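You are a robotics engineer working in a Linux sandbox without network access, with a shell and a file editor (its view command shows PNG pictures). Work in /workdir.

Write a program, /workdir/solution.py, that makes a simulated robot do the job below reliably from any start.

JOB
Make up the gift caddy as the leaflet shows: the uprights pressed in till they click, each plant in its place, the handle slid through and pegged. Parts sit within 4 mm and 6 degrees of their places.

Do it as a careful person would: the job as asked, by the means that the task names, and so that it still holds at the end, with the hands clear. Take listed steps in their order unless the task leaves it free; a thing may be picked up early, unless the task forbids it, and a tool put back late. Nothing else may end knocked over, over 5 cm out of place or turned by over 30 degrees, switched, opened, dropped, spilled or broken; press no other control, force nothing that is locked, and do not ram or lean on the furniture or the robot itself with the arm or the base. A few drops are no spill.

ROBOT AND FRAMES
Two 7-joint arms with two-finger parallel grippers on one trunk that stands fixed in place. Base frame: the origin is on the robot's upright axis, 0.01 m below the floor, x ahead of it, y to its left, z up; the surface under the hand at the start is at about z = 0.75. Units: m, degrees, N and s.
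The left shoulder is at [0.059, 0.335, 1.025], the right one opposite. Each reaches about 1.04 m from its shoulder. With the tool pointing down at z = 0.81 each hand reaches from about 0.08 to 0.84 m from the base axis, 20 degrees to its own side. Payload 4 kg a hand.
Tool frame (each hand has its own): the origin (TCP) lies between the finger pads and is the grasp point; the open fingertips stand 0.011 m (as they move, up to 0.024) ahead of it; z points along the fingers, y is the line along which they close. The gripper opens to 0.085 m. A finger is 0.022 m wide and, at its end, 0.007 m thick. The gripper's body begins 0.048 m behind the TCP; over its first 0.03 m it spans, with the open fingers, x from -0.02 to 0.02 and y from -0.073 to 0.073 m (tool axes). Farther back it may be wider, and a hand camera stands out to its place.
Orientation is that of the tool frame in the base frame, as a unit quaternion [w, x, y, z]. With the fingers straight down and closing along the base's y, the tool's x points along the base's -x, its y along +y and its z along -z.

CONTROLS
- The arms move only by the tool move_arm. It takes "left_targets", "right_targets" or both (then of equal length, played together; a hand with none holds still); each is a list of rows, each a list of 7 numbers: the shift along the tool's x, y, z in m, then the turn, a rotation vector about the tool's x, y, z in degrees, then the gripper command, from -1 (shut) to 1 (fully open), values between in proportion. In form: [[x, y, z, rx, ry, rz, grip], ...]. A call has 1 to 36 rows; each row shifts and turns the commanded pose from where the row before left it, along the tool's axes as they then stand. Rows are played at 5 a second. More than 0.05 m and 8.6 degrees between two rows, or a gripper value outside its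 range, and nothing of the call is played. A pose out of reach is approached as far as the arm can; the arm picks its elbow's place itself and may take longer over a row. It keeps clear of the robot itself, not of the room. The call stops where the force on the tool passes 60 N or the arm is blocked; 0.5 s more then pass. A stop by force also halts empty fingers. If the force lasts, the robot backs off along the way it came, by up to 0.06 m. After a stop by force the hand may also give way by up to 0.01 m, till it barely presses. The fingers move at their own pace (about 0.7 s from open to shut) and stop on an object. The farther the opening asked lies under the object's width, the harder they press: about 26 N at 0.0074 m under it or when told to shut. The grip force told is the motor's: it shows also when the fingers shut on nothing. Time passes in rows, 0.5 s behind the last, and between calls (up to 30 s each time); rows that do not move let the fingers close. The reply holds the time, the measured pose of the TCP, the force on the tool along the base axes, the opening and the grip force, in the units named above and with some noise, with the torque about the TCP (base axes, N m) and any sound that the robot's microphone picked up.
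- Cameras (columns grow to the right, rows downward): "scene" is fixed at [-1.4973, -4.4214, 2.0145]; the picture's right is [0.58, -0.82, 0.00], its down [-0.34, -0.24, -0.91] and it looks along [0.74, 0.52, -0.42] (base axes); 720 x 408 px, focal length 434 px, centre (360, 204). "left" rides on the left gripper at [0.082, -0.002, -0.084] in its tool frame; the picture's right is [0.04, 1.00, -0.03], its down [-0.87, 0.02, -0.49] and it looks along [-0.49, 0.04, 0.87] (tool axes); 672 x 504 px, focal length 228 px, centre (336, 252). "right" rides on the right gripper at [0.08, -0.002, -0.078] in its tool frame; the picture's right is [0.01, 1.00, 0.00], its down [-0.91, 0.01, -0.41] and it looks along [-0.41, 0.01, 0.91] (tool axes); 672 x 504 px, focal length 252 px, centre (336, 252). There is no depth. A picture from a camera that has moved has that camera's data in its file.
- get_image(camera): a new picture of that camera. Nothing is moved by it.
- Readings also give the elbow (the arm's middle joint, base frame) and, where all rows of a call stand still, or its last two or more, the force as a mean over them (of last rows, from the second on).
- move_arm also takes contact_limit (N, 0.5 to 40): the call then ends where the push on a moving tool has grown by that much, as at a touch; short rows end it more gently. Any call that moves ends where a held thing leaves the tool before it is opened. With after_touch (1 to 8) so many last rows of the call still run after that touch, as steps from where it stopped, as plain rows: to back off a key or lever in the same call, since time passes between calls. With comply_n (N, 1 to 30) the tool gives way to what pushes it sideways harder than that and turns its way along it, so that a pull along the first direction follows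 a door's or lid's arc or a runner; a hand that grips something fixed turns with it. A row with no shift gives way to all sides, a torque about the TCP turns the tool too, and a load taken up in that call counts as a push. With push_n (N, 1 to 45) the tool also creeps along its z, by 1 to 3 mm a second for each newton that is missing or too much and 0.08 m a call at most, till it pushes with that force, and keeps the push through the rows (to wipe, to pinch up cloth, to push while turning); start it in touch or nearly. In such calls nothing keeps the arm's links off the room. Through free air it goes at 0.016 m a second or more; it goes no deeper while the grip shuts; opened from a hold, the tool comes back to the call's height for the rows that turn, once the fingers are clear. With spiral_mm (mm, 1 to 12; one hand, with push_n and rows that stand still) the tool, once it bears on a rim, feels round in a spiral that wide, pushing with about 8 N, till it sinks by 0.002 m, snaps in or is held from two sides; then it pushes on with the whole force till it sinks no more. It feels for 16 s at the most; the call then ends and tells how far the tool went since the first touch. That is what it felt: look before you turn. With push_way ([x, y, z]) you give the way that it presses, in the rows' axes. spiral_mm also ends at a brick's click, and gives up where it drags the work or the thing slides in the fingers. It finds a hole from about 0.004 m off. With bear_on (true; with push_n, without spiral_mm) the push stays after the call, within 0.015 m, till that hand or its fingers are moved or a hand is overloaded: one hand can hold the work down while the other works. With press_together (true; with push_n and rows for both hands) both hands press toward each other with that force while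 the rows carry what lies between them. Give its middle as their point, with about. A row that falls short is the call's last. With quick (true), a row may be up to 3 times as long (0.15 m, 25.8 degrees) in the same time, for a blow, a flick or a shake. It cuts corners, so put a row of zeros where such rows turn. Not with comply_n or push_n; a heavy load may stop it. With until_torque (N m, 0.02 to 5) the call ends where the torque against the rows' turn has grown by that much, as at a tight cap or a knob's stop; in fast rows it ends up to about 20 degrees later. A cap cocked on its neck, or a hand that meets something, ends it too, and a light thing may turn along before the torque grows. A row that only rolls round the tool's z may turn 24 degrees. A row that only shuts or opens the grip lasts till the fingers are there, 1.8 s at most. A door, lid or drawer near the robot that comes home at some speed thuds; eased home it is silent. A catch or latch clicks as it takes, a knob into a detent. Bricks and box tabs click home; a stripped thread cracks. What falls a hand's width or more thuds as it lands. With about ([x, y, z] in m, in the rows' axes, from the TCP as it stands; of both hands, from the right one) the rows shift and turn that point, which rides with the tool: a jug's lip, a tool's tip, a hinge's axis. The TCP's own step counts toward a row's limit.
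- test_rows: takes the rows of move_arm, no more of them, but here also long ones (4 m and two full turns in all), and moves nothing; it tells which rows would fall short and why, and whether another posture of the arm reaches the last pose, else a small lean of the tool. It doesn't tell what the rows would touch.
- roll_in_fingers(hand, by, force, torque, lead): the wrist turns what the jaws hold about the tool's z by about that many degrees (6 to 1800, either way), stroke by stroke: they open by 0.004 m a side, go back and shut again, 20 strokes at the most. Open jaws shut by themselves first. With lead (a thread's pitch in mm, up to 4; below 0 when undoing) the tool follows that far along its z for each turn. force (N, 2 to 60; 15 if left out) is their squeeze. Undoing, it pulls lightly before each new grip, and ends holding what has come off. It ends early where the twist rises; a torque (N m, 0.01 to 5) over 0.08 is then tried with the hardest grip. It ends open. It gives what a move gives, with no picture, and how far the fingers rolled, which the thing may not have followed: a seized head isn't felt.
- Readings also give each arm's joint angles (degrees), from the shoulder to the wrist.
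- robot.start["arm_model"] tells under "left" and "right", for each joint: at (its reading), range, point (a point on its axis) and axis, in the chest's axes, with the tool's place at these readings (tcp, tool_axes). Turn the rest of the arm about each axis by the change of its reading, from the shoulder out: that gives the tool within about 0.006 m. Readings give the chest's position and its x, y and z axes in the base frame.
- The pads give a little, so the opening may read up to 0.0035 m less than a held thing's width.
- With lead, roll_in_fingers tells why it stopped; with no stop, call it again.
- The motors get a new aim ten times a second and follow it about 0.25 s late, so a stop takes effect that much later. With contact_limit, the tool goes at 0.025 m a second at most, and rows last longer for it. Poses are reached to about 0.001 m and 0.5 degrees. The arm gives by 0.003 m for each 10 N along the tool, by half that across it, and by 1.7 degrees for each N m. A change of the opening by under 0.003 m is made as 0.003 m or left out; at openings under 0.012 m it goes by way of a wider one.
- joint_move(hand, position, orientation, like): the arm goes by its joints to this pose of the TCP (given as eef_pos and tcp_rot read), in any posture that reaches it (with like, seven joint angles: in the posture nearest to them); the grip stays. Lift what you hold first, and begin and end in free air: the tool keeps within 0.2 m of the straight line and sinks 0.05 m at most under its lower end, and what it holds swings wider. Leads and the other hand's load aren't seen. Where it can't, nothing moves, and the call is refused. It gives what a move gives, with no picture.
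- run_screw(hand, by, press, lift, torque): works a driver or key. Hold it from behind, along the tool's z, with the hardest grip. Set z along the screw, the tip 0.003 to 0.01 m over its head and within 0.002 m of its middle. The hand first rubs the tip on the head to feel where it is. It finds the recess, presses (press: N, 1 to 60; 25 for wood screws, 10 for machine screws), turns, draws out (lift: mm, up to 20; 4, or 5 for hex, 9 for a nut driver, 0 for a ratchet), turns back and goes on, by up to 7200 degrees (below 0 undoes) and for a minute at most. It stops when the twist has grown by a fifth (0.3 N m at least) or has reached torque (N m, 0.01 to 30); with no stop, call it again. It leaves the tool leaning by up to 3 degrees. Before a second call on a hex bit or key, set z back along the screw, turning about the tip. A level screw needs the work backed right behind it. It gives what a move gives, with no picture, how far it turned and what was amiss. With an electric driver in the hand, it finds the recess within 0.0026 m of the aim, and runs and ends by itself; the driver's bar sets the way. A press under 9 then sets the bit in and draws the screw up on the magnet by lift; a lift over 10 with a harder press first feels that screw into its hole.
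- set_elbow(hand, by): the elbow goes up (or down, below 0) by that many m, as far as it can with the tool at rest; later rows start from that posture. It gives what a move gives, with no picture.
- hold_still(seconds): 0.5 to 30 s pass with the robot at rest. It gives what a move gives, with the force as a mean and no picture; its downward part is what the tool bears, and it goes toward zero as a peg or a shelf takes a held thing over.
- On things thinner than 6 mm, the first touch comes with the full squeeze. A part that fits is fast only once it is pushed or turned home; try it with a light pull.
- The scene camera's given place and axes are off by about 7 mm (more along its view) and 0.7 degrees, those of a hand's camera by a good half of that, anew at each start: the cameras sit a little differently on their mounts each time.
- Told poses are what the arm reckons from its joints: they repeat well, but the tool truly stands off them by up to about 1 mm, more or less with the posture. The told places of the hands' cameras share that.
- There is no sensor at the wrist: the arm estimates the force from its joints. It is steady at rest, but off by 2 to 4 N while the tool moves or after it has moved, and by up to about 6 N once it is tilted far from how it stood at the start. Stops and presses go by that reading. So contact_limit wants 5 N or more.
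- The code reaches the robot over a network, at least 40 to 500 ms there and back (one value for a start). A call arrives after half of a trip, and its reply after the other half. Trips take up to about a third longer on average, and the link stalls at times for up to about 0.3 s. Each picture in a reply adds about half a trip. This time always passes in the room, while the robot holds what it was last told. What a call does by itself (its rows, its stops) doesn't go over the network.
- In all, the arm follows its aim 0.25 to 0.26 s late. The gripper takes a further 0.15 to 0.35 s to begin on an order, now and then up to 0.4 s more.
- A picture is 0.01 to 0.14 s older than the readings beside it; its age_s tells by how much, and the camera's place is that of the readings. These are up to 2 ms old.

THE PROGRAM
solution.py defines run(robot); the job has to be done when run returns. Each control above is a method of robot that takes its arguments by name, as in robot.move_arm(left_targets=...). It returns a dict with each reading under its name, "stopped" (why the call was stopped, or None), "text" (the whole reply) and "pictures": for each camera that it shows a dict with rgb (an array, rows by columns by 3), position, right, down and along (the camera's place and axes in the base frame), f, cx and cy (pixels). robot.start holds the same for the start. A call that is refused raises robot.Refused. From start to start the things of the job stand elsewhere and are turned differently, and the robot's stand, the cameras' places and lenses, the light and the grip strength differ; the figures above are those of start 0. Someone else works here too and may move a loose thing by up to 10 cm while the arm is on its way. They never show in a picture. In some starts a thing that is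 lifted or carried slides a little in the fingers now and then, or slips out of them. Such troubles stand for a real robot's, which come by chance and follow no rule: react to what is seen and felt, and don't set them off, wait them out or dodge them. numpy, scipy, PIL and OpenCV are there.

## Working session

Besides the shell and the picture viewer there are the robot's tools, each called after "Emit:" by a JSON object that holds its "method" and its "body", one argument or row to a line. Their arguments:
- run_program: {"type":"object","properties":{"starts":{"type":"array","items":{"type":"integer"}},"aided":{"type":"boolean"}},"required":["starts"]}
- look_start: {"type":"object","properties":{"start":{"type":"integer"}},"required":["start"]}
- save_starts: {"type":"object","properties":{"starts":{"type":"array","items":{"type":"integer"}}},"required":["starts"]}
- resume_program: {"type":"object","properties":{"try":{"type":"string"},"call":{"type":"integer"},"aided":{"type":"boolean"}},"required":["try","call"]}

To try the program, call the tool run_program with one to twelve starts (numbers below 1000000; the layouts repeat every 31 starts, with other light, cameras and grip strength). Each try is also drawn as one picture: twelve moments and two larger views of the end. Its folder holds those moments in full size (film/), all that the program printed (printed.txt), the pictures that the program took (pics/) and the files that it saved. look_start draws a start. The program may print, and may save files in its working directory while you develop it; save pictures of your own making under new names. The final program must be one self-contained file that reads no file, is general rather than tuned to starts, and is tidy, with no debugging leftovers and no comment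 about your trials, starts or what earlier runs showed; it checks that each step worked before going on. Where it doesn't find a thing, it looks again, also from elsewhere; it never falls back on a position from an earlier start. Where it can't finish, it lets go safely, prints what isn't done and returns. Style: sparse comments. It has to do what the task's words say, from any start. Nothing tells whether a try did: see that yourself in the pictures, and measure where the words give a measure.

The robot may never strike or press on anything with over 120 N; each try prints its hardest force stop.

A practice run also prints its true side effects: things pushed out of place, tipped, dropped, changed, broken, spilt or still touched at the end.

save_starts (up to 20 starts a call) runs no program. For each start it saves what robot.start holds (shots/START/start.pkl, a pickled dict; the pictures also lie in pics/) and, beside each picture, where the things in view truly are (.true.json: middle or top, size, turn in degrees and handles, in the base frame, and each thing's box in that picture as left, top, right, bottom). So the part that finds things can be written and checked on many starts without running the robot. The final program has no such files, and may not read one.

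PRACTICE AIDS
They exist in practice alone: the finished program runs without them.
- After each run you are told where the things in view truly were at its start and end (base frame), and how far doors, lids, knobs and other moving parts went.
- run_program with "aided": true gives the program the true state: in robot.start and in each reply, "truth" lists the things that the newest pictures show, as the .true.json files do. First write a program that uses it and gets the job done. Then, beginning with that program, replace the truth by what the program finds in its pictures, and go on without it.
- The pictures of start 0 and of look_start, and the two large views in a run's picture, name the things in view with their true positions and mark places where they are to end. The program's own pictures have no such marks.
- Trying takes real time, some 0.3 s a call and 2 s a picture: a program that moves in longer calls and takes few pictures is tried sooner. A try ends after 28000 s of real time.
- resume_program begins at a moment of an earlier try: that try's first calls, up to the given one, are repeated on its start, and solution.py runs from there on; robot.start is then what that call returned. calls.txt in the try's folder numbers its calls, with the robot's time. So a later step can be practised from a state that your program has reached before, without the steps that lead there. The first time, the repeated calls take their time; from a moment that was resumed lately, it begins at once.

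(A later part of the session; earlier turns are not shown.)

```bash
cd /workdir/dev; cat p3_arm.py; cat t_low.py; cat par.sh
```

```text
# ---------------------------------------------------------------- the arms

class Trouble(Exception):
    """A step didn't go as planned."""


class NoWay(Trouble):
    """No free way to a pose was found."""


def note(*words):
    pass


class Arm:
    """`hold` is the held thing's pose in the tool, `grasp` the Grip on it, `haven` the last pose in free air,
    `bound` where the hand was last sent and `mishaps` where it had been sent when things went wrong."""

    def __init__(self, rig, name):
        self.rig, self.name = rig, name
        start = rig.reply
        axes = np.array(start["chest axes"], float).T
        self.shoulder = np.array(start["chest position"]) + axes @ np.array([0.059, 0.333 * SIDE[name], 0.0])
        self.chain = Chain(SIDE[name], self.shoulder)
        self.aim = self.pose
        self.opening = float(np.clip(self.width, 0, OPEN))
        self.lens = Lens()
        self.mounts, self.mishaps, self.bound = [], [], self.pose
        self.held = self.hold = self.grasp = self.haven = None
        self.held_width = 0.0

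    def reading(self, key):
        return self.rig.reply[f"{self.name}_{key}"]

    @property
    def pose(self):
        w, x, y, z = self.reading("tcp_rot")
        return frame(self.reading("eef_pos"), Rotation.from_quat([x, y, z, w]).as_matrix())

    @property
    def width(self):
        return float(self.reading("grip_width"))

    @property
    def force(self):
        return np.array(self.reading("contact_force"), float)

    @property
    def told_mount(self):
        mounts = np.array(self.mounts)
        return frame(mounts[:, :3, 3].mean(0), Rotation.from_matrix(mounts[:, :3, :3]).mean().as_matrix())

    @property
    def mount(self):
        return self.told_mount @ self.lens.correction

    @property
    def joints(self):
        return np.array(self.reading("joint angles"), float)

    @property
    def squeeze(self):
        return float(self.reading("grip_force"))

    @property
    def empty(self):
        return self.squeeze < 6 or self.width < 0.6 * self.held_width

    @property
    def slid(self):
        return abs(self.width - self.held_width)

    def shyness(self, poses):
        """The cost of trying again what has gone wrong before."""
        return sum((1.5 * np.exp(-(((poses - T) * (2, 2, 2, 25)) ** 2).sum((1, 2))) for T in self.mishaps), np.zeros(len(poses)))

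    def solid(self):
        T, elbow = self.pose, np.array(self.reading("elbow"))
        wrist = carry(T, (0, 0, -WRIST_TO_TCP))
        return ((hand_solid(self.width) + HAND_FITTINGS).at(T) + rod(wrist, elbow, 0.056)
                + rod(elbow, self.shoulder, 0.056) + rod(self.shoulder, self.shoulder - 0.3 * Z, 0.056))

    def rows(self, poses):
        """The rows, in the controller's steps of 0.1 mm and 0.1 degrees, and the pose at which they end."""
        rows, last = [], self.aim
        for T in poses:
            step = inv(last) @ T
            shift, spin = step[:3, 3].round(4), rotvec(step[:3, :3]).round(1)
            rows.append([float(v) for v in (*shift, *spin, 2 * self.opening / OPEN - 1)])
            last = last @ frame(shift, turn(spin, 1))
        return rows, last

    def play(self, poses, loaded=False, **options):
        """Runs through the poses; returns why it stopped early, or None."""
        for i in range(0, len(poses), 36):
            rows, end = self.rows(poses[i:i + 36])
            reply = self.rig.call("move_arm", **{f"{self.name}_targets": rows}, **options)
            short = next((f"{k}: {v}" for k, v in reply.items() if "out of reach" in k), None)
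            why = reply["stopped"] or short
            off = inv(end) @ self.pose
            if why or (not loaded and (dist(off[:3, 3]) > 0.003 or dist(rotvec(off[:3, :3])) > 1.5)):
                self.aim = self.pose
            else:
                self.aim = end @ frame(off[:3, 3] * 0.2 * (not loaded), turn(rotvec(off[:3, :3]), 0.2 * (not loaded)))
            self.rig.mind_loads()
            if why:
                return why
        return None

    def line(self, goal, step=0.04, degrees=7.0, **options):
        return self.play(blend(self.aim, goal, step, degrees), **options)

    def shift(self, by, step=0.04, **options):
        return self.line(shifted(self.aim, by), step, **options)

    def close_in(self, goal, tip, way):
        """Comes up to a pose along `way` in stages, taking out the arm's sideways lag at `tip` (tool frame)."""
        why = self.line(shifted(goal, -0.015 * way), 0.02, 4.0)
        for step in (0.006, 0.005, 0.004):
            lag = carry(self.pose, tip) - carry(goal, tip)
            why = why or self.shift(step * way - 0.6 * (lag - way * (lag @ way)), 0.003, loaded=True)
        note("poise", (carry(self.pose, tip) - carry(goal, tip)) * 1000)
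        return why

    def feel(self, goal, step):
        """Goes towards a pose till it meets something; a stop after which nothing pushes back doesn't count."""
        way, before = unit(goal[:3, 3] - self.aim[:3, 3]), self.force
        for _ in range(3):
            why = self.shift(way * ((goal - self.aim)[:3, 3] @ way), step, contact_limit=7, loaded=True)
            note("feel", bool(why), (goal - self.pose)[:3, 3] @ way * 1000, self.force - before)
            if not why or (before - self.force) @ way > 3.5 or (goal - self.pose)[:3, 3] @ way < 0.007:
                return

    def take(self, thing):
        self.held, self.hold, self.held_width = thing, inv(self.pose) @ thing.pose, self.width

    def balls(self):
        hand = hand_balls(round(self.width * 1000), 0.025)
        load = self.held.shape.solid.at(self.hold, self.held.scale).balls(0.025) if self.held else (hand[0][:0], hand[1][:0])
        return np.r_[hand[0], load[0]], np.r_[hand[1], load[1]]

    def rest(self, rows=1, **options):
        return self.play([self.aim] * rows, **options)

    def grip(self, opening, **options):
        self.opening = float(np.clip(opening, 0, OPEN))
        self.rest(2, **options)
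        return self.width

    def snug(self):
        """Closes step by step till the pads hold, short of their full force."""
        while self.opening > 0.025 and (self.squeeze < 11 or self.width - self.opening < 0.0035):
            self.grip(self.opening - 0.0055 if self.squeeze < 11 else self.width - 0.0066)

    def let_go(self, opening):
        self.held = None
        self.grip(max(opening, self.width + 0.006), loaded=True)

    def swing_to(self, goal, joints):
        """Goes by the joints; returns why it didn't get there, or None."""
        x, y, z, w = Rotation.from_matrix(goal[:3, :3]).as_quat()
        try:
            reply = self.rig.call("joint_move", hand=self.name, position=[float(v) for v in goal[:3, 3]],
                                  orientation=[float(v) for v in (w, x, y, z)], like=[float(v) for v in joints])
        except self.rig.robot.Refused as refusal:
            return f"refused: {refusal}"
        off = inv(goal) @ self.pose
        arrived = not reply["stopped"] and dist(off[:3, 3]) < 0.004 and dist(rotvec(off[:3, :3])) < 2
        self.aim = goal if arrived else self.pose
        self.rig.mind_loads()
        return reply["stopped"]

    def snap(self):
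        picture = self.rig.call("get_image", camera=self.name)["pictures"][self.name]
        return self.view_of(picture)

    def view_of(self, picture):
        U, _, V = np.linalg.svd(np.c_[picture["right"], picture["down"], picture["along"]])
        told = frame(picture["position"], U @ V)
        self.mounts.append(inv(self.pose) @ told)
        tool = told @ inv(self.told_mount)
        blind = hand_solid(self.width).at(tool) + self.rig.arms[OTHER[self.name]].solid()
        return View(self.lens, picture, told, tool, blind)


class Rig:
    def __init__(self, robot):
        self.robot, self.reply = robot, dict(robot.start)
        self.heard, self.popped = [], False
        self.arms = {hand: Arm(self, hand) for hand in HANDS}

    @property
    def clicked(self):
        return any("snap" in sound or "click" in sound for sound in self.heard)

    def call(self, control, **arguments):
        reply = getattr(self.robot, control)(**arguments)
        self.reply.update(reply)
        for arm in self.arms.values():
            if arm.held:
                arm.held.pose = arm.pose @ arm.hold
        self.heard += [str(reply["heard"])] if reply.get("heard") else []
        self.popped |= "pop" in str(reply.get("heard"))
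        return reply

    def mind_loads(self):
        for arm in self.arms.values():
            if arm.held and arm.empty:
                thing, arm.held = arm.held, None
                arm.rest(4, loaded=True)
                if arm.empty:
                    raise Trouble(f"the {thing.shape.name} slipped out of the fingers")
                arm.held = thing
from load import *
build(globals(),'p1_geom','p2_vision','p2b_parts','p3_arm','p4_scene','p5_plan','p6_job','draw','fake')
cv2.setNumThreads(1)
for k in ([int(a) for a in sys.argv[1:]] or ALL):
    R=FakeRobot(); J=Job(R); S=J.scene=load_scene(k%100); S.caddy.pose=S.caddy.like(frame(R=turn(Z,-90))); out=[k]; T=0
    while S.due[0].shape is not BAR:
        e=J.choose(); th=e.thing; arm=e.arm
        if th.shape in PLANTS:
            th.pose=th.pose@e.pick_turn; arm.hold=inv(e.grip.pose(th.scale)); arm.held=th
            def like(T,j):
                q=arm.chain.styles(T[None,None])[0][0,:,0]; return q[np.abs(q-j).max(1).argmin()]
            a=like(shifted(th.pose@inv(arm.hold),0.03*Z),e.pick_joints); b=like(e.tool(e.mouth+0.033),e.joints); t0=time.time()
            r=route(arm.chain,a,b,arm.balls(),S.obstacles(th)+STAND,True,J.rng,(S.table+0.033,S.table+0.073)); T+=time.time()-t0
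            if r:
                Q=np.concatenate([np.linspace(u,v,10) for u,v in zip([a]+r,r)]); P=arm.chain.forward(Q)[0]@arm.hold
                out.append('%d:%d/%d/%d°'%(len(r),(P[:,2,3].mean()-S.table)*1000,(P[:,2,3].max()-S.table)*1000,angle(P[:,:3,2],Z).max()))
            else: out.append('--%d'%np.abs(a-b).max())
            arm.held=None
        th.pose=e.home
        if e.seat: S.loose.remove(th); e.seat.part=th; e.seat.done=True
    print(*out,'%.0fs'%T,flush=True)
#!/bin/bash
export OMP_NUM_THREADS=1 OPENBLAS_NUM_THREADS=1
cd /workdir/dev; python $1 31 1 2 3 4 5 6 7 8 9 > /tmp/a.txt 2>&1 & python $1 10 11 12 13 14 15 16 17 18 19 > /tmp/b.txt 2>&1; wait; cat /tmp/a.txt /tmp/b.txt
```

```bash
cd /workdir/dev; cat p4_scene.py; cat debug.py; cat slipstat.py fall.py pegstat.py
```

```text
# ---------------------------------------------------------------- the scene

class Seat:
    """A place in the caddy, in its frame. `part` is what is in it, `done` that this is home."""

    def __init__(self, step, shape, *at):
        self.step, self.shape, self.at = step, shape, np.array(at)
        self.part, self.done = None, False


def leaflet_steps():
    bar = SLOT_FLOOR + WINDOW_Z
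    return ([Seat(2, UPRIGHT, x, 0, SLOT_FLOOR) for x in (-SLOT_X, SLOT_X)]
            + [Seat(3, plant, k * POT_X, POT_Y, POT_FLOOR) for k, plant in zip((-1, 0, 1), (WHITE, RED, PURPLE))]
            + [Seat(4, plant, k * POT_X, -POT_Y, POT_FLOOR) for k, plant in zip((-1, 0, 1), (PURPLE, RED, WHITE))]
            + [Seat(5, BAR, 0, 0, bar)]
            + [Seat(6, PEG, x, 0, bar + 0.01 - PIN) for x in (-BAR_HOLE, BAR_HOLE)])


def solid_of(things, *but):
    return union(t.solid for t in things if t not in but)


def share(views, thing, stuff, cover, core=None):
    """How much of the thing's core looks like that stuff, and how many sightings that rests on."""
    points, yes, seen = carry(thing.pose, (thing.shape.core if core is None else core) * thing.scale), 0.0, 1e-6
    for view in views:
        pixels = view.project(points)
        open_ = sample(view.clear, pixels) * ~cover.hides(view.eye, points, 0.004)
        yes, seen = yes + (open_ * sample(view.masks[stuff], pixels)).sum(), seen + open_.sum()
    return yes / seen, seen / len(points)


def plant_kind(views, plant, cover):
    def tone(z):
        points = carry(plant.pose, np.c_[np.r_[circle(0.004, count=6), circle(0.01, count=12)], np.full(18, z)] * plant.scale)
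        seen = [(tones(sample(v.smooth, v.project(points))) - v.lens.cast)[
            (sample(v.clear, v.project(points)) > 0.9) & ~cover.hides(v.eye, points)] for v in views]
        return np.median(np.concatenate(seen + [np.zeros((1, 3))]), 0)

    leaves, crown = tone(0.075), tone(0.105)
    if crown[0] < 0.17:
        return WHITE
    return RED if crown[0] - crown[1] > 0.45 or crown[0] - leaves[0] > 0.5 else PURPLE


class Scene:
    """What is known about the bench."""

    def __init__(self):
        self.table, self.scale = 0.745, 1.0
        self.caddy = self.leaflet = None
        self.loose, self.clutter, self.seats = [], NOTHING, leaflet_steps()
        self.bar_seat = next(seat for seat in self.seats if seat.shape is BAR)
        self.bare = np.zeros((0, 3))

    def place(self, seat):
        """Where a seat's part belongs; the pegs' places go with the handle."""
        if seat.shape is PEG and self.bar_seat.part:
            return self.bar_seat.part.like(self.caddy.pose) @ frame((seat.at - self.bar_seat.at) * self.scale)
        return self.caddy.pose @ frame(seat.at * self.scale)

    @property
    def fitted(self):
        return [seat.part for seat in self.seats if seat.part]

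    @property
    def things(self):
        return [self.caddy, *self.loose, *self.fitted]

    @property
    def due(self):
        step = min((seat.step for seat in self.seats if not seat.done), default=0)
        return [seat for seat in self.seats if seat.step == step and not seat.done]

    def cover(self, *but):
        return union(t.shape.cover.at(t.pose, t.scale) for t in self.things if t not in but)

    def obstacles(self, *but):
        if self.caddy is None:
            return box((0.3, -1, 0), (1.2, 1, self.table + 0.22)) + box((0.86, -0.6, 0), (1.2, 0.3, self.table + 0.32))
        room = box((0.2, -2, 0), (2, 2, self.table)) + box((WALL + 0.06, -2, 0), (2, 2, 2))
        return room + self.clutter + self.leaflet.solid + solid_of(self.things, *but)

    def filling(self, seats):
        return union(seat.shape.solid.at(self.place(seat), self.scale) for seat in seats)

    def move(self, thing, pose):
        """Notes a thing's new pose; the caddy takes its parts along, and the handle its pegs."""
        for part in self.fitted if thing is self.caddy else ():
            part.pose = pose @ inv(thing.pose) @ part.pose
        thing.pose = pose
        for seat in self.seats if thing.shape is BAR else ():
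            if seat.shape is PEG and seat.part:
                seat.part.pose = shifted(seat.part.pose, (self.place(seat) - seat.part.pose)[:3, 3] * (1, 1, 0))

    def settle_in(self, seat):
        """Notes that a seat's part is down at its place."""
        seat.part.pose = shifted(seat.part.pose, (self.place(seat) - seat.part.pose)[2, 3] * Z)

    def read(self, views, held=()):
        """Finds everything in views that cover the bench."""
        first = self.caddy is None
        if first:
            balance(views, self.table)
            for lens in dict.fromkeys(v.lens for v in views):
                find_mount([v for v in views if v.lens is lens])
        self.loose = list(held)
        self.find_caddy(views)
        self.find_leaflet(views)
        for seat in self.seats:
            if seat.part and not self.check(views, seat):
                seat.part, seat.done = None, False
        self.find_wood(views)
        if first:
            self.table = settle(views, self.things, self.table, (3, 2))
            self.scale = self.caddy.scale
        self.find_plants(views)
        self.find_pegs(views)
        grid = ground(*BENCH, 0.01, self.table)
        bench = cv2.medianBlur(hull(views, "bench", grid, solid_of(self.things)), 3)
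        self.bare = grid[cv2.erode(bench, np.ones((9, 9)), borderValue=0) > 0.5]
        if not held:
            self.find_strays(views)
        self.find_clutter(views)

    def check(self, views, seat):
        """Sees whether a seat's part is home; returns False if it isn't there at all."""
        part, cover = seat.part, self.cover(seat.part)
        if part.shape in PLANTS:
            there, seen = share(views, part, "plant", cover)
            note("check", part.shape.name, there, seen)
            return (there > 0.5 or seen < 0.5) and not (len(views) > 3 and self.askew(views, part))
        if not in_sight(views, part, cover):
            return True
        seen = copy(part)
        play = {UPRIGHT: (1, 1, 4, 0.3, 0.3, 0.3), BAR: (3, 1, 1, 0.5, 0.5, 0.5), PEG: (1, 1, 10, 1, 1, 0)}[part.shape]
        quality = fit(views, seen, play, (10, 6, 3, 2), cover, frame(part.middle, self.caddy.pose[:3, :3]))
        if part.shape is BAR:
            quality = min(quality, fit_bar(views, seen, cover, views[0].tool[:3, 3]) + 0.15)
        note("check", seen, quality, part.pose)
        if quality < 0.45:
            return False
        self.move(part, seen.pose)
        off = carry(inv(self.place(seat)), part.pose[:3, 3])
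        note("off", off * 1000)
        seat.done = {UPRIGHT: seat.done and off[2] < 0.007, BAR: abs(off[0]) < (0.0028 if seat.done else 0.002),
                     PEG: off[2] < 0.0038}[part.shape]
        if part.shape is UPRIGHT and seat.done:
            self.settle_in(seat)
        return True

    def askew(self, views, plant):
        """Whether a seated plant's crown is rather to one side than over its pot."""
        crown = np.array([(x, y, z) for x, y in circle(0.008, count=6) for z in (0.07, 0.085, 0.1)]) * plant.scale
        crowns = np.array([carry(plant.pose @ T, crown) for T in [frame()] + [frame(0.02 * Z, R @ turn(Y, 40)) for R in spins(16)]])
        straight, *leaning = (hull(views, "plant", crowns, self.cover(plant)) * (solid_of(self.things, plant).distance(crowns) > 0.005)).mean(1)
        note(straight < 0.92, "askew", plant.shape.name, straight, max(leaning))
        return straight < min(0.9, max(leaning) - 0.04)

    def wanted(self, *shapes):
        return sum(seat.shape in shapes and not seat.part for seat in self.seats) - sum(t.shape in shapes for t in self.loose)

    def find_caddy(self, views):
        first, caddy = self.caddy is None, copy(self.caddy)
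        if first or fit(views, caddy, cover=self.cover(self.caddy)) < 0.6:
            _, pose = search(views, "green", CADDY.solid.at(frame(), self.scale), [0.037], self.table, range(0, 180, 4), step=0.004)[0]
            caddy = Thing(CADDY, pose, self.scale)
            if first:
                fit(views, caddy, (20, 20, 10, 0.03, 0.03, 10), (14, 8), stretch=0.05)
                self.table = settle(views, [caddy], caddy.pose[2, 3], (8, 4, 2))
                self.scale = caddy.scale
            caddy.pose = caddy.like(frame(R=turn(Z, -90)) if first else self.caddy.pose)
            parts = NOTHING if first else solid_of(self.fitted).at(caddy.pose @ inv(self.caddy.pose))
            if fit(views, caddy, reaches=(10, 5, 2), cover=parts) < 0.5:
                raise Trouble("the caddy isn't in sight")
        self.caddy = self.caddy or caddy
        self.move(self.caddy, caddy.pose)

    def find_leaflet(self, views):
        _, pose = search(views, "paper", box((0.005, -0.21, 0), (0.03, 0.21, 0.1)), [0.015], self.table, range(-45, 46, 3),
                         area=((0.6, -0.65), (1.05, 0.4)), step=0.004)[0]
        tries = [self.leaflet] * bool(self.leaflet) + [Thing(LEAFLET, pose @ frame((-back, 0, 0.004))) for back in (0, 0.03, 0.06, 0.09)]
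        self.leaflet = max(tries, key=lambda t: fit(views, t, (20, 20, 1, 0.03, 1, 10), (20, 12, 6, 3, 2), self.cover(), t.pose, 0.06))

    def keep(self, found, shapes, least, apart):
        """Takes the best of the (quality, thing) pairs that lie apart."""
        kept = []
        note(bool(found), "found", shapes[0].stuff, np.array(sorted(q for q, _ in found)[::-1][:8]) * 10)
        for quality, thing in sorted(found, key=lambda pair: -pair[0]):
            if quality > least and self.wanted(*shapes) > 0 and all(dist(thing.middle, k.middle) > apart for k in kept):
                kept.append(thing)
                self.loose.append(thing)
        return kept

    def find_wood(self, views):
        s, cover, found = self.scale, self.cover(), []
        for score, pose in search(views, "wood", drum(0.022, 0, 0.2), [0.135 * s, 0.176 * s], self.table, count=6, apart=0.04):
            if score > 0.15 and self.wanted(UPRIGHT) and solid_of(self.fitted).distance(pose[:3, 3] + 0.14 * Z) > 0.015:
                for yaw in range(0, 180, 20):
                    upright = Thing(UPRIGHT, frame(pose[:3, 3] + IN_HOLDER * s * Z, turn(Z, yaw)), s)
                    found.append((fit(views, upright, (20, 20, 0.2, 1, 1, 15), (10, 6, 3, 2), cover), upright))
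        for upright in self.keep(found, [UPRIGHT], 0.55, 0.03):
            self.adopt(upright)
        cover, found = self.cover(), []
        for _, pose in search(views, "wood", BAR.solid.at(frame(0.01 * s * Z), s), [0.016], self.table, range(0, 180, 2),
                              2 * self.wanted(BAR), 0.05, cover=cover):
            for rest in BAR.rests:
                bar = Thing(BAR, pose @ frame(rest[:3, 3] * s, rest[:3, :3]), s)
                found.append((fit(views, bar, cover=cover), bar))
        self.keep(found, [BAR], 0.65, 0)

    def find_plants(self, views):
        cover, plants = self.cover() + self.leaflet.solid, []
        for score, pose in search(views, "plant", RED.solid.at(frame(), self.scale), [0.02, 0.05, 0.085], self.table,
                                  count=8, apart=0.045, cover=cover):
            crown = hull(views, "plant", carry(pose, np.c_[circle(0.008, count=6), np.full(6, 0.085)]), cover).mean()
            if self.caddy.solid.distance(pose[:3, 3]) > 0.01 and crown > 0.5 and score > 0.42:
                plants.append(Thing(PURPLE, pose, self.scale))
        found = [(fit(views, plant, (5, 5, 0.1, 0.03, 0.03, 0), (4, 3, 2), cover + solid_of(plants, plant)), plant) for plant in plants]
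        for plant in self.keep(found, PLANTS, 0.4, 0.045):
            plant.shape = plant_kind(views, plant, self.cover(plant))

    def find_pegs(self, views):
        cover, found = self.cover() + self.leaflet.solid, []
        for score, pose in search(views, "red", PEG.solid.at(frame(), self.scale), [0.035 * self.scale], self.table, count=6,
                                  apart=0.02, area=(BENCH[0], (0.95, 0.42)), cover=cover, step=0.002):
            peg = Thing(PEG, pose, self.scale)
            if score > 0.25 and (solid_of(self.things) + self.leaflet.solid).distance(peg.point(0, 0, 0.035)) > 0.004:
                found.append((score * fit(views, peg, (5, 5, 0.1, 0.03, 0.03, 0), (4, 3, 2), cover), peg))
        for seat in self.seats if self.bar_seat.part else ():
            if seat.shape is PEG and not seat.part:
                peg = Thing(PEG, self.place(seat), self.scale)
                if hull(views, "red", carry(peg.pose, PEG.core * self.scale), cover).mean() > 0.5:
                    found.append((fit(views, peg, (2, 2, 3, 1, 1, 0), (4, 3, 2), cover), peg))
        for peg in self.keep(found, [PEG], 0.2, 0.016):
            self.adopt(peg)

    def find_strays(self, views):
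        """Finds what is still missing, however it lies."""
        rng = np.random.default_rng(0)
        for shapes in (PLANTS, [UPRIGHT], [BAR], [PEG]):
            for _ in range(self.wanted(*shapes)):
                shape = max(shapes, key=self.wanted)
                known, cover = solid_of(self.things) + self.leaflet.solid, self.cover() + self.leaflet.solid
                grid = np.stack([ground(*WIDE, 0.008, self.table + z) for z in np.arange(0.006, 0.22, 0.008)])
                filled = hull(views, shape.stuff, grid, cover)
                taken = (filled > 0.6) & (grid[..., 1] < self.bare[:, 1].max() + 0.1)
                taken[taken] = known.distance(grid[taken]) > 0.003
                labels, _ = ndimage.label(taken)
                sizes = np.bincount(labels[taken], filled[taken] ** 4, 1)
                floor, found = box((-2, -2, 0), (2, 2, self.table - 0.004)), []
                guesses = sorted((guess for label in np.argsort(-sizes)[:6] if sizes[label] >= np.prod(shape.size) / 0.008 ** 3 / 12
                                  for guess in tumble(views, shape, self.scale, grid[labels == label], floor + cover, cover, rng)),
                                 key=lambda guess: -guess[0])
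                flips = (np.eye(3), turn(X, 180), turn(X, 90) if shape is BAR else turn(Y, 180))[:3 - shape.round]
                for k, (score, pose) in enumerate(guesses + guesses[:4] * 10):
                    if k >= len(guesses) and any(quality > 0.66 for quality, _ in found):
                        break
                    for flip in flips:
                        middle, jolt = shape.middle * self.scale, rng.normal(size=6) * (*shape.size * 100, 12, 12, 12) * (k >= len(guesses))
                        thing = Thing(shape, pose @ frame(middle, flip) @ nudge(jolt) @ frame(-middle), self.scale)
                        quality = fit(views, thing, (8, 8, 8, 8, 8, 8), (12, 8, 5, 3, 2), cover, frame(thing.middle))
                        if (floor + known).distance(thing.solid.balls(0.004)[0]).min() < 0.01:
                            found.append((quality * min(1, 2 * score), thing))
                for thing in self.keep(found, shapes, 0.45, np.inf):
                    if shape.round:
                        down = -thing.pose[2, :3]
                        thing.pose = thing.pose @ frame(R=turn(Z, heading(down)))
                    if shape in PLANTS and self.wanted(*shapes):
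                        thing.shape = plant_kind(views, thing, cover)
                    lowest = carry(thing.pose, shape.outline[:, :3] * self.scale)[:, 2].min() - self.table
                    thing.pose = shifted(thing.pose, -lowest * (lowest < 0.004) * Z)
                    note("stray", thing, 1, thing.pose)
                    self.adopt(thing)

    def adopt(self, thing):
        """Notes a part that is in a seat already, or partly in."""
        for seat in self.seats:
            if seat.shape is thing.shape and not seat.part and thing.shape not in PLANTS:
                place = self.place(seat)
                off = inv(place) @ thing.like(place)
                if thing.shape is BAR:
                    ends = carry(off, np.outer((-1, 1), X) * BAR_END * self.scale)
                    windows = [[np.interp(x, ends[:, 0], ends[:, k], 1, 1) for k in (1, 2)] for x in np.array([-1, 1]) * SLOT_X * self.scale]
                    inside = min(map(dist, windows)) < 0.005
                else:
                    inside = dist(off[:2, 3]) < 0.004 and off[2, 3] < 0.02 and off[2, 2] > 0.98
                if inside:
                    self.loose.remove(thing)
                    seat.part = thing
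                    return

    def find_clutter(self, views):
        """Boxes round the wooden things that are no part of the job."""
        self.clutter, known = NOTHING, solid_of(self.things)
        for low, top in ((0.012, 0.029), (0.04, 0.06)):
            grid = ground(*BENCH, 0.005, self.table + low)
            taken = (hull(views, "wood", grid, known) > 0.45) & (known.distance(grid) > 0.008)
            count, labels = cv2.connectedComponents(cv2.morphologyEx(taken.astype(np.uint8), cv2.MORPH_OPEN, np.ones((3, 3))))
            for label in range(1, count):
                centre, size, yaw = cv2.minAreaRect(grid[labels == label][:, :2].astype(np.float32))
                self.clutter += Solid((*centre, self.table + top / 2), turn(Z, yaw), np.r_[np.add(size, 0.006), top] / 2, 0.0)


import pickle, time, traceback
_T0 = time.time()
_log = open("log.txt", "w", buffering=1)
_D = dict(rig=None, job=None, n=0, views=[], truth={})
_NAME = {'upright':'handle upright','handle':'handle bar','peg':'handle peg','caddy':'plant caddy','white heather':'mini heather','purple heather':'mini heather','red cyclamen':'mini cyclamen'}
def _f(w):
    if isinstance(w, np.ndarray): return '[' + ' '.join('%.1f' % v for v in w.ravel()) + ']'
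    if isinstance(w, (float, np.floating)): return '%.4g' % w
    if isinstance(w, Errand): return '%s %s %s w%.0f lean %d short %.0f worth %.1f' % (w.arm.name, w.thing.shape.name, _f(w.thing.pose[:2, 3] * 1000), w.grip.width * 1000, w.grip.lean, w.short * 1000, w.worth)
    if isinstance(w, Exception): return 'EXC ' + traceback.format_exc()
    if isinstance(w, Seat): return 'seat ' + _f(w.at * 1000)
    return str(w)
def _err(th):
    P = th.solid.balls()[0]; L = th.shape.solid.balls()[0]; c = th.point(*(L.min(0) + L.max(0)) / 2)
    T = [t for t in _D['rig'].reply.get('truth') or [] if t['name'] == _NAME.get(th.shape.name) and 'centre' in t]
    if not T: return ''
    t = min(T, key=lambda t: dist(t['centre'], c))
    return 'err %s tilt %s' % (_f((c - t['centre']) * 1000), t.get('tilt'))
def note(*w):
    if isinstance(w[0], (bool, np.bool_)):
        if not w[0]: return
        w = w[1:]
    if len(w) == 4 and isinstance(w[1], Thing):
        th, b = w[1], w[3]
        w = (w[0], th.shape.name, 'q%.2f' % w[2], 'd', (th.pose - b)[:3, 3] * 1000, rotvec(th.pose[:3, :3] @ b[:3, :3].T), _err(th))
    print('%d %.0f' % (_D['n'], _D['rig'].reply['time_s']), *map(_f, w), file=_log)
_call = Rig.call
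def _c(self, control, **a):
    _D['rig'] = self; _D['n'] += 1
    if _D['n'] > 1200 or time.time() - _T0 > 2700: raise KeyboardInterrupt
    r = _call(self, control, **a)
    if (r.get('stopped') and 'as much as was asked' not in r['stopped']) or r.get('heard'): note(' *', control, str(r.get('stopped'))[:90], r.get('heard'), [(round(x.width*1000,1), x.squeeze) for x in self.arms.values() if x.width<0.08])
    return r
Rig.call = _c
_snap = Arm.snap
def _s(self):
    v = _snap(self); job = _D['job']; S = job.scene
    things = [(t.shape.name, t.pose, t.scale) for t in ([S.caddy, S.leaflet, *S.loose] if S.caddy else []) if t]
    _D['views'].append(dict(n=_D['n'], hand=self.name, png=cv2.imencode('.png', v.rgb)[1], f=v.f, centre=v.centre + 0.5, told=v.told, tool=v.tool, blind=list(vars(v.blind).values()),
        lens=(self.lens.correction, self.lens.cast), things=things, seats=[(s.part and s.part.pose, s.done) for s in S.seats], table=S.table, scale=S.scale, truth=self.rig.reply.get('truth'),
        held={a.name: S.things.index(a.held) for a in job.arms if a.held and a.held in S.things}, clutter=list(vars(S.clutter).values()), lenses={a.name:(a.lens.correction,a.lens.cast) for a in job.arms}, pose=self.pose, width=self.width))
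    return v
Arm.snap = _s
_init = Job.__init__
def _i(self, robot):
    _D['job'] = self; _init(self, robot); _D['rig'] = self.rig
Job.__init__ = _i
_must = Trouble.__init__
def _t(self, *a):
    _must(self, *a); note('TROUBLE', *a)
Trouble.__init__ = _t
_run = run
def run(robot):
    t0 = time.process_time()
    try: _run(robot)
    except BaseException: traceback.print_exc(file=_log); print(traceback.format_exc()[-300:])
    note('END cpu', time.process_time() - t0, ''.join('0?1'[bool(s.part)+bool(s.done)] for s in _D['job'].scene.seats))
    pickle.dump(_D['views'], open('views.pkl', 'wb'))

_watch = Job.watch
def _w(self, arm, probes, *a):
    v = _watch(self, arm, probes, *a); note('watch', arm.name, (v.eye - probes.mean(0)) * 1000); return v
Job.watch = _w

_adv = Job.advance
def _a(self):
    pickle.dump(_D['views'], open('views.pkl', 'wb')) if _D['n'] % 7 == 0 else None
    _adv(self)
Job.advance = _a
TIME_LIMIT, STALLS = 2300, 5
#Arm.grip = _g
import glob,re,sys
rows=[]
for f in sorted(sum((glob.glob(f'/workdir/runs/{a}_start*/log.txt') for a in sys.argv[1:]),[])):
    cur=None
    for l in open(f):
        w=l.split()
        if len(w)<3: continue
        if w[2]=='PLAN':
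            m=re.search(r'PLAN (\w+) (.*?) \[.*w(\d+) lean (\S+)',l); cur=dict(run=f.split('/')[3],arm=m[1],name=m[2],lean=int(m[4]),g=None,end=None,slip=False,ev=[]); rows.append(cur)
        elif cur and w[2]=='grip': cur['g']=(int(w[0]),int(w[1]),*map(float,w[3:6]))
        elif cur and cur['g'] and not cur['end']:
            if 'left the tool' in l: cur['ev'].append((int(w[0])-cur['g'][0],w[3],l[l.rindex('['):].strip()))
            if w[2]=='poise' or 'TROUBLE' in l: cur['end']=int(w[1]); cur['slip']='slipped' in l or "didn't hold" in l
rows=[r for r in rows if r['g'] and r['end']]
for n in sorted({r['name'] for r in rows}):
    R=[r for r in rows if r['name']==n]; print(n,len(R),'slips',sum(r['slip'] for r in R),'time',sum(r['end']-r['g'][1] for r in R),{l:(sum(abs(r['lean'])==l for r in R),sum(abs(r['lean'])==l and r['slip'] for r in R)) for l in sorted({abs(r['lean']) for r in R})})
for r in rows:
    if r['slip'] or r['ev']: print(r['run'],r['arm'][0],r['name'][:6],r['lean'],r['g'],'t',r['end']-r['g'][1],r['slip'],r['ev'])
import glob,re,sys,pickle,numpy as np
for f in sorted(sum((glob.glob(f'/workdir/runs/{a}_start*/log.txt') for a in sys.argv[1:]),[])):
    L=open(f).read().splitlines()
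    if not any('slipped' in l for l in L): continue
    D=pickle.load(open(f.replace('log.txt','views.pkl'),'rb'))
    def plants(ds):
        out=[]
        for d in ds:
            for t in d['truth'] or []:
                if 'mini' in t['name'] and 'centre' in t and not any(np.linalg.norm(np.subtract(t['centre'],u['centre']))<0.01 for u in out): out.append(t)
        return out
    for i,l in enumerate(L):
        if 'PLAN' in l: plan=l
        if 'slipped' in l and ('heather' in l or 'cycl' in l):
            n=int(l.split()[0]); after=[d for d in D if d['n']>n][:13]; b=[d for d in D if d['n']<n][-1]
            known=[p[:2,3] for nm,p,s in b['things'] if 'heather' in nm or 'cycl' in nm]+[p[:2,3] for p,_ in b['seats'] if p is not None]
            xy=np.array(re.search(r'\[(.*?)\]',plan)[1].split(),float)
            print(f.split('/')[3],n,L[i-1].split()[3][:5],re.search(r'row \d+|$',L[i-1])[0],xy.round(),[(t['name'][5],(np.array(t['centre'])*1000).round().tolist(),t['tilt']) for t in plants(after) if t['tilt']>5 or min(np.linalg.norm(k-t['centre'][:2]) for k in known)>0.008])
import glob,re,sys,pickle,numpy as np
for f in sorted(glob.glob(f'/workdir/runs/{sys.argv[1]}_start*/log.txt')):
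    L=open(f).read().splitlines()
    try: D=pickle.load(open(f.replace('log.txt','views.pkl'),'rb'))
    except Exception: continue
    bar=[(d['n'],np.array(t['centre'])*1000) for d in D for t in d['truth'] or [] if t['name']=='handle bar' and 'centre' in t]
    plan=None
    for l in L:
        if 'PLAN' in l: plan=l if (' peg ' in l and 'seat' in l) else None
        if plan and ' down ' in l:
            n=int(l.split()[0]); a=[c for k,c in bar if k<=n]; b=[c for k,c in bar if k>n]
            m=re.search(r'lean (\S+) short (\S+)',plan)
            if a and b: print(f.split('/')[3],n,'lean',m[1],'short',m[2],'down',l.split()[3],'moved %.0f'%np.linalg.norm(b[0]-a[-1]))
```

```bash
cd /workdir/dev; cat p1_geom.py; python pegstat.py 033
```

```text
"""Makes up the gift caddy: uprights, plants, handle bar and pegs."""
import itertools
from contextlib import suppress
from copy import copy
from functools import cached_property, lru_cache

import cv2
import numpy as np
from numpy.linalg import inv
from scipy import ndimage
from scipy.sparse.csgraph import dijkstra
from scipy.spatial.transform import Rotation

HANDS = ("left", "right")
SIDE = {"left": 1, "right": -1}
OTHER = {"left": "right", "right": "left"}
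X, Y, Z = np.eye(3)
OPEN = 0.085


# ---------------------------------------------------------------- geometry

def unit(v):
    v = np.asarray(v, float)
    return v / (np.linalg.norm(v, axis=-1, keepdims=True) + 1e-12)


def dist(a, b=0.0):
    return float(np.linalg.norm(np.subtract(a, b)))


def turn(axis, degrees):
    return Rotation.from_rotvec(np.multiply(axis, degrees), degrees=True).as_matrix()


def rotvec(R):
    return Rotation.from_matrix(R).as_rotvec(degrees=True)


def frame(p=(0, 0, 0), R=np.eye(3)):
    T = np.eye(4)
    T[:3, :3], T[:3, 3] = R, p
    return T


def carry(T, points):
    return np.asarray(points) @ T[:3, :3].T + T[:3, 3]


def shifted(T, by):
    return T + np.einsum("...i,j->...ij", np.pad(by, [(0, 0)] * (np.ndim(by) - 1) + [(0, 1)]), (0, 0, 0, 1))


def heading(v):
    return float(np.degrees(np.arctan2(v[1], v[0])))


def level(degrees):
    return turn(Z, degrees)[:, 0]


def angle(a, b):
    return np.degrees(np.arccos(np.clip(np.sum(unit(a) * unit(b), -1), -1, 1)))


def swing(a, b):
    """The least rotation that takes direction a to b."""
    axis = np.cross(a, b)
    return turn(unit(axis) if dist(axis) > 1e-9 else unit(np.cross(a, (0.3, 0.5, 0.8))), angle(a, b))


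def tool_down(yaw, pitch=0.0):
    return turn(Z, yaw) @ turn(Y, -pitch) @ np.diag([-1.0, 1.0, -1.0])


class Solid:
    """A union of rounded boxes and of drums (cylinders about their z)."""

    def __init__(self, centre, axes, half, radius, drum=None):
        self.centre, self.axes = np.reshape(centre, (-1, 3)), np.reshape(axes, (-1, 3, 3))
        self.half, self.radius = np.reshape(half, (-1, 3)), np.reshape(radius, -1)
        self.drum = np.zeros(len(self.radius), bool) if drum is None else np.reshape(drum, -1)

    def __add__(self, other):
        return Solid(*(np.concatenate([a, b]) for a, b in zip(vars(self).values(), vars(other).values())))

    def at(self, T, scale=1.0):
        return Solid(carry(T, self.centre * scale), T[:3, :3] @ self.axes, self.half * scale, self.radius * scale, self.drum)

    def each(self):
        return zip(*vars(self).values())

    def distance(self, points, beyond=0.1):
        flat = np.reshape(points, (-1, 3))
        best = np.full(len(flat), beyond)
        for c, R, h, r, drum in self.each():
            span = np.abs(R) @ h + r + beyond
            near = np.flatnonzero(np.abs(flat[:, 2] - c[2]) < span[2])
            near = near[(np.abs(flat[near, 0] - c[0]) < span[0]) & (np.abs(flat[near, 1] - c[1]) < span[1])]
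            q = np.abs((flat[near] - c) @ R)
            q = np.c_[np.hypot(q[:, 0], q[:, 1]), q[:, 2]] - h[1:] if drum else q - h
            d = np.sqrt((np.maximum(q, 0) ** 2).sum(1)) + np.minimum(q.max(1, initial=-1), 0) - r
            best[near] = np.minimum(best[near], d)
        return best.reshape(np.shape(points)[:-1])

    def hides(self, eye, points, pad=0.0):
        rays = np.reshape(points, (-1, 3)) - eye
        hidden = np.zeros(len(rays), bool)
        for c, R, h, r, drum in self.each() if len(rays) else ():
            o, d = (eye - c) @ R, rays @ R + 1e-12
            a, b = (-h - r - pad - o) / d, (h + r + pad - o) / d
            enter, leave = np.minimum(a, b).max(1), np.maximum(a, b).min(1)
            hit = (enter < leave) & (enter > 0) & (enter < 1)
            if drum or not h[:2].any():
                t = np.clip(-(d[:, :2] @ o[:2]) / (d[:, :2] ** 2).sum(1), enter, np.minimum(leave, 1))
                hit &= np.linalg.norm(o[:2] + t[:, None] * d[:, :2], axis=1) < h[0] + r + pad
            hidden |= hit
        return hidden.reshape(np.shape(points)[:-1])

    def balls(self, step=0.012):
        """Points along the edges, each with its part's radius."""
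        points, radii = [], []
        for c, R, h, r, drum in self.each():
            ticks = [np.linspace(-e, e, int(np.ceil(2 * e / max(step, 0.6 * r))) + 1) for e in h]
            grid = np.array(list(itertools.product(*ticks)))
            grid = grid[(np.abs(grid) >= h - 1e-9).sum(1) >= 2]
            if drum:
                grid[:, :2] = unit(grid[:, :2]) * h[0]
            points.append(grid @ R.T + c)
            radii.append(np.full(len(grid), r))
        return np.concatenate(points), np.concatenate(radii)


NOTHING = Solid([], [], [], [])


def box(low, high, radius=0.0):
    low, high = np.array(low, float), np.array(high, float)
    return Solid((low + high) / 2, np.eye(3), np.abs(high - low) / 2, radius)


def rod(a, b, radius):
    return Solid(np.add(a, b) / 2, swing(Z, np.subtract(b, a)), (0, 0, dist(a, b) / 2), radius)


def drum(radius, low, high):
    return Solid((0, 0, (low + high) / 2), np.eye(3), (radius, radius, (high - low) / 2), 0.0, True)


def union(solids):
    return sum(solids, NOTHING)


# ---------------------------------------------------------------- the robot's shape and reach

def fingertip(width):
    return float(np.interp(width, [0, 0.03, 0.05, 0.064, 0.075, 0.085], [0.024, 0.0235, 0.021, 0.018, 0.015, 0.011]))


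@lru_cache(None)
def fingers(mm):
    w, tip = mm / 2000, fingertip(mm / 1000)
    joint = np.array([np.interp(mm, [0, 30, 64, 85], v) for v in
                      ([0.054, 0.058, 0.062, 0.064], [-0.062, -0.070, -0.082, -0.090])])
    parts = [box((-0.02, -0.031, -0.095), (0.02, 0.031, -0.048))]
    for s in (1, -1):
        def link(a, b, half_x, half_y):
            a, b = np.array([0, s * a[0], a[1]]), np.array([0, s * b[0], b[1]])
            z = unit(b - a)
            return Solid((a + b) / 2, np.c_[X, np.cross(z, X), z], (half_x, half_y, dist(a, b) / 2 + 0.006), 0.0)
        parts += [box((-0.011, s * w, tip - 0.006), (0.011, s * (w + 0.0075), tip)),
                  box((-0.011, s * w, tip - 0.04), (0.011, s * (w + 0.012), tip - 0.006)),
                  link((w + 0.024, tip - 0.049), joint, 0.0135, 0.007),
                  link((w + 0.009, tip - 0.044), (0.0127, -0.083), 0.0195, 0.006)]
    return union(parts)


HAND_BODY = rod((0, 0, -0.122), (0, 0, -0.27), 0.039)
HAND_FITTINGS = (box((0.07, -0.014, -0.11), (0.092, 0.014, -0.086), 0.01) + rod((0.04, 0, -0.12), (0.07, 0, -0.11), 0.01)
                 + box((0.04, -0.036, -0.158), (0.068, 0.036, -0.138), 0.011) + drum(0.043, -0.11, -0.079))


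@lru_cache(None)
def hand_balls(mm, step=0.012):
    return (fingers(mm) + HAND_BODY + HAND_FITTINGS + rod((0, 0, -0.3), (0, 0, -0.32), 0.056)).balls(step)


def hand_solid(width):
    return fingers(round(width * 1000)) + HAND_BODY


UPPER_ARM, FOREARM, WRIST_TO_TCP = 0.420, 0.3135, 0.3095
JOINT_LOW = np.array([-175, -126, -175, 12, -175, -117, -175.0])
JOINT_HIGH = np.array([175, 126, 175, 145, 175, 117, 175.0])
FLANGE = np.diag([-1.0, -1.0, 1.0])


def zyz(a, b, c):
    angles = np.stack(np.broadcast_arrays(a, b, c), -1)
    return Rotation.from_euler("ZYZ", angles.reshape(-1, 3), degrees=True).as_matrix().reshape(angles.shape + (3,))


def zyz_angles(R, branch):
    a = np.arctan2(branch * R[..., 1, 2], branch * R[..., 0, 2])
    c = np.arctan2(branch * R[..., 2, 1], -branch * R[..., 2, 0])
    return np.degrees(a), branch * np.degrees(np.arccos(np.clip(R[..., 2, 2], -1, 1))), np.degrees(c)


class Chain:
    """An arm as a ball shoulder, an elbow and a ball wrist. A style is (elbow swivel, wrist branch)."""
    STYLES = np.array(list(itertools.product((-35, -20, -5, 10, 25, 40, 55, 70), (1, -1))), float)

    def __init__(self, side, shoulder):
        self.side, self.shoulder = side, shoulder

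    def forward(self, q):
        """Tool poses, elbows and wrists."""
        q, s = np.moveaxis(np.asarray(q, float), -1, 0), self.side
        upper = zyz(-s * q[0], q[1], s * q[2])
        fore = upper @ zyz(0.0, q[3], 0.0)
        R = fore @ zyz(s * q[4], q[5], s * q[6]) @ FLANGE
        elbow = self.shoulder + UPPER_ARM * upper[..., 2]
        wrist = elbow + FOREARM * fore[..., 2]
        T = np.zeros(R.shape[:-2] + (4, 4))
        T[..., :3, :3], T[..., :3, 3], T[..., 3, 3] = R, wrist + WRIST_TO_TCP * R[..., 2], 1
        return T, elbow, wrist

    def inverse(self, T, style):
        """Joint angles; the elbow's is zero where the pose is out of reach."""
        reach = T[..., :3, 3] - WRIST_TO_TCP * T[..., :3, 2] - self.shoulder
        d = np.clip(np.linalg.norm(reach, axis=-1, keepdims=True), 0.12, UPPER_ARM + FOREARM - 1e-6)
        u, swivel = unit(reach), np.radians(style[..., :1])
        up = unit(Z - u * u[..., 2:])
        out = np.cos(swivel) * up + np.sin(swivel) * self.side * np.cross(up, u)
        along = (UPPER_ARM ** 2 - FOREARM ** 2 + d ** 2) / (2 * d)
        z = (u * along + out * np.sqrt(np.maximum(UPPER_ARM ** 2 - along ** 2, 0))) / UPPER_ARM
        y = np.cross(out, u)
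        upper = np.stack([np.cross(y, z), y, z], -1)
        j4 = np.degrees(np.arccos((d[..., 0] ** 2 - UPPER_ARM ** 2 - FOREARM ** 2) / (2 * UPPER_ARM * FOREARM)))
        j1, j2, j3 = zyz_angles(upper, 1)
        fore = upper @ zyz(0.0, j4, 0.0)
        j5, j6, j7 = zyz_angles(np.swapaxes(fore, -1, -2) @ T[..., :3, :3] @ FLANGE, style[..., 1])
        s = self.side
        return np.stack(np.broadcast_arrays(-s * j1, j2, s * j3, j4, s * j5, j6, s * j7), -1)

    def ease(self, q):
        """1 for a posture well clear of the joints' ends and of lock-ups, below 0 for one that won't do."""
        room = (np.minimum(q - JOINT_LOW, JOINT_HIGH - q) - (10, 5, 10, 6, 10, 4, 10)) / (25, 20, 25, 20, 25, 12, 25)
        locks = (np.abs(q[..., [1, 5]]) - 10) / 14
        return np.minimum(np.minimum(room.min(-1), locks.min(-1)), 1.0)

    def styles(self, ways):
        """For each way (a row of poses) and each style: the joint angles along it, and what that stance is worth."""
        q = self.inverse(ways[:, None], self.STYLES[:, None])
        ease = self.ease(q).min(2)
        ease[np.abs(np.diff(q, axis=2)).max((2, 3), initial=0) > 60] = -1
        worth = ease - np.abs(self.STYLES[:, 0] - 10) / 120 - np.abs(q[:, :, 0, [0, 2, 4]]).sum(2) / 700
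        return q, np.where(ease > 0, worth, -np.inf)

    def balls(self, elbow, wrist):
        t = np.linspace(0, 1, 7)[:, None]
        elbow, wrist = elbow[..., None, :], wrist[..., None, :]
        points = np.concatenate([wrist + t * (elbow - wrist), elbow + t[1:5] * (self.shoulder - elbow)], axis=-2)
        return points, np.full(11, 0.056)


def blend(A, B, step=0.04, degrees=7.0):
    """Poses on the straight way from A (left out) to B."""
    spin = rotvec(A[:3, :3].T @ B[:3, :3])
    n = int(max(dist(A[:3, 3], B[:3, 3]) / step, dist(spin) / degrees)) + 1
    t = np.arange(1, n + 1)[:, None] / n
    poses = np.tile(np.eye(4), (n, 1, 1))
    poses[:, :3, :3] = A[:3, :3] @ Rotation.from_rotvec(t * spin, degrees=True).as_matrix()
    poses[:, :3, 3] = A[:3, 3] + t * (B[:3, 3] - A[:3, 3])
    return poses
033_start34 433 lean 58 short 0 down -0.2587 moved 0
033_start34 472 lean 24 short 0 down -0.5584 moved 1
033_start37 676 lean 12 short 0 down -0.8268 moved 0
033_start37 714 lean 0 short 0 down -0.7309 moved 0
033_start40 400 lean 0 short 0 down -0.737 moved 0
033_start40 439 lean 45 short 0 down 0.3614 moved 0
033_start41 560 lean 12 short 0 down -0.5173 moved 1
033_start41 600 lean 45 short 0 down 0.1871 moved 0
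033_start45 544 lean 12 short 0 down 0.1738 moved 0
033_start45 582 lean 0 short 0 down -0.007818 moved 1
033_start47 393 lean 35 short 0 down -0.05777 moved 0
033_start47 431 lean -12 short 0 down -0.4888 moved 0
033_start48 382 lean 45 short 0 down -0.1797 moved 1
033_start48 420 lean 0 short 0 down -0.7789 moved 0
033_start50 407 lean -45 short 0 down 0.394 moved 0
033_start50 445 lean 58 short 0 down -0.4835 moved 0
033_start64 376 lean 24 short 0 down 0.2365 moved 0
033_start64 415 lean 0 short 0 down -0.1211 moved 0
033_start67 442 lean 0 short 0 down -0.5841 moved 0
033_start67 480 lean 0 short 0 down -0.3177 moved 0
```

```bash
cd /workdir/dev; python slipstat.py 029 033 | cut -c1-200; python fall.py 029 033 | cut -c1-220; grep -c joint_move ../runs/033_start64/calls.txt; sed -n 60,100p ../runs/033_start64/calls.txt | cut -c1-120
```

```text
handle 23 slips 0 time 751 {12: (16, 0), 24: (4, 0), 36: (3, 0)}
peg 45 slips 1 time 1252 {0: (22, 1), 12: (6, 0), 24: (6, 0), 35: (5, 0), 45: (4, 0), 58: (2, 0)}
purple heather 52 slips 4 time 902 {12: (18, 0), 24: (15, 0), 36: (7, 1), 50: (12, 3)}
red cyclamen 53 slips 3 time 789 {0: (15, 0), 12: (13, 1), 24: (13, 1), 36: (11, 1), 80: (1, 0)}
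upright 50 slips 0 time 652 {0: (20, 0), 12: (16, 0), 24: (14, 0)}
white heather 58 slips 6 time 1011 {0: (1, 0), 12: (20, 3), 24: (17, 2), 36: (12, 0), 50: (2, 0), 65: (4, 1), 80: (1, 0), 110: (1, 0)}
029_start36 r white  -12 (132, 254, 55.6, 56.48, 17.3) t 8 True [(4, 'joint_move', '[(51.2, 0.2)]')]
029_start36 l white  -65 (530, 1068, 56.1, 56.48, 18.0) t 5 True [(2, 'move_arm', '[(50.8, 0.0)]')]
029_start36 r peg 0 (782, 1582, 16.8, 17.05, 24.2) t 3 True [(1, 'move_arm', '[(0.0, 14.7)]')]
033_start37 r red cy 24 (128, 244, 52.3, 56.14, 24.9) t 6 True []
033_start37 r white  12 (228, 462, 55.2, 56.14, 22.0) t 5 True [(2, 'move_arm', '[(49.7, 0.2)]')]
033_start38 r purple -50 (300, 677, 48.8, 54.67, 23.2) t 4 True [(1, 'move_arm', '[(44.0, 0.3)]')]
033_start38 r white  -24 (405, 925, 45.5, 54.67, 31.3) t 8 True [(3, 'joint_move', '[(39.2, 0.1)]')]
033_start41 l red cy 36 (266, 444, 52.8, 56.35, 28.9) t 4 True [(2, 'move_arm', '[(46.3, 0.0)]')]
033_start41 r purple 36 (389, 665, 49.6, 56.35, 17.9) t 3 True [(1, 'move_arm', '[(46.1, 0.1)]')]
033_start45 r red cy 12 (132, 263, 51.3, 50.58, 21.5) t 7 True [(3, 'joint_move', '[(44.7, 0.1)]')]
033_start66 l purple 50 (191, 341, 46.4, 52.23, 17.4) t 2 True [(1, 'move_arm', '[(40.3, 0.2)]')]
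033_start66 l purple 50 (252, 468, 51.2, 52.23, 16.8) t 5 True [(2, 'move_arm', '[(46.4, 0.1)]')]
033_start66 l white  -24 (416, 779, 52.5, 52.23, 17.1) t 8 True [(3, 'joint_move', '[(45.4, 0.1)]')]
033_start67 r white  -12 (126, 222, 55.1, 56.6, 17.1) t 3 True [(1, 'move_arm', '[(61.1, 0.7)]')]
029_start36 137 joint  [555.  19.] [('h', [450.0, -277.0, 798.0], 89)]
029_start36 533 move_ row 4 [573. 161.] [('h', [565.0, 34.0, 762.0], 83), ('h', [598.0, -92.0, 817.0], 47)]
033_start37 231 move_ row 4 [646.  13.] [('h', [812.0, 76.0, 761.0], 83)]
033_start38 302 move_ row 4 [777. 185.] [('h', [785.0, 200.0, 805.0], 0)]
033_start38 409 joint  [607. 158.] [('h', [911.0, 31.0, 763.0], 83)]
033_start41 269 move_ row 4 [882. 237.] [('c', [876.0, 243.0, 809.0], 0)]
033_start41 391 move_ row 4 [546. 281.] [('h', [553.0, 294.0, 821.0], 0)]
033_start45 136 joint  [547.  51.] [('h', [597.0, 34.0, 770.0], 83), ('c', [695.0, -53.0, 770.0], 83)]
033_start66 193 move_ row 4 [598. 227.] [('h', [603.0, 217.0, 812.0], 0)]
033_start66 255 move_ row 4 [685. 237.] [('h', [583.0, 144.0, 772.0], 83)]
033_start66 420 move_  [466. 332.] [('h', [255.0, -337.0, 31.0], 83)]
033_start67 128 move_ row 4 [554.  19.] [('h', [546.0, 20.0, 803.0], 0)]
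91
60 137.5 s move_arm
61 138.8 s move_arm
62 139.9 s move_arm
63 141.0 s move_arm
64 144.1 s move_arm
65 146.0 s move_arm
66 147.3 s move_arm
67 149.0 s move_arm
68 150.3 s move_arm
69 150.5 s get_image
70 152.0 s joint_move
71 152.9 s move_arm
72 153.1 s get_image
73 155.4 s move_arm
74 156.7 s move_arm
75 158.5 s move_arm
76 160.4 s move_arm
77 162.1 s move_arm
78 163.8 s move_arm
79 164.0 s get_image
80 166.9 s joint_move
81 167.8 s move_arm
82 168.1 s get_image
83 169.8 s move_arm
84 170.7 s move_arm
85 170.9 s get_image
86 172.0 s move_arm
87 175.5 s move_arm
88 177.2 s move_arm
89 178.7 s move_arm
90 180.0 s move_arm
91 183.2 s joint_move
92 184.1 s move_arm
93 184.3 s get_image
94 185.9 s move_arm
95 187.2 s move_arm
96 188.3 s move_arm
97 189.3 s move_arm
98 192.3 s move_arm
99 193.6 s move_arm
100 194.9 s move_arm
```

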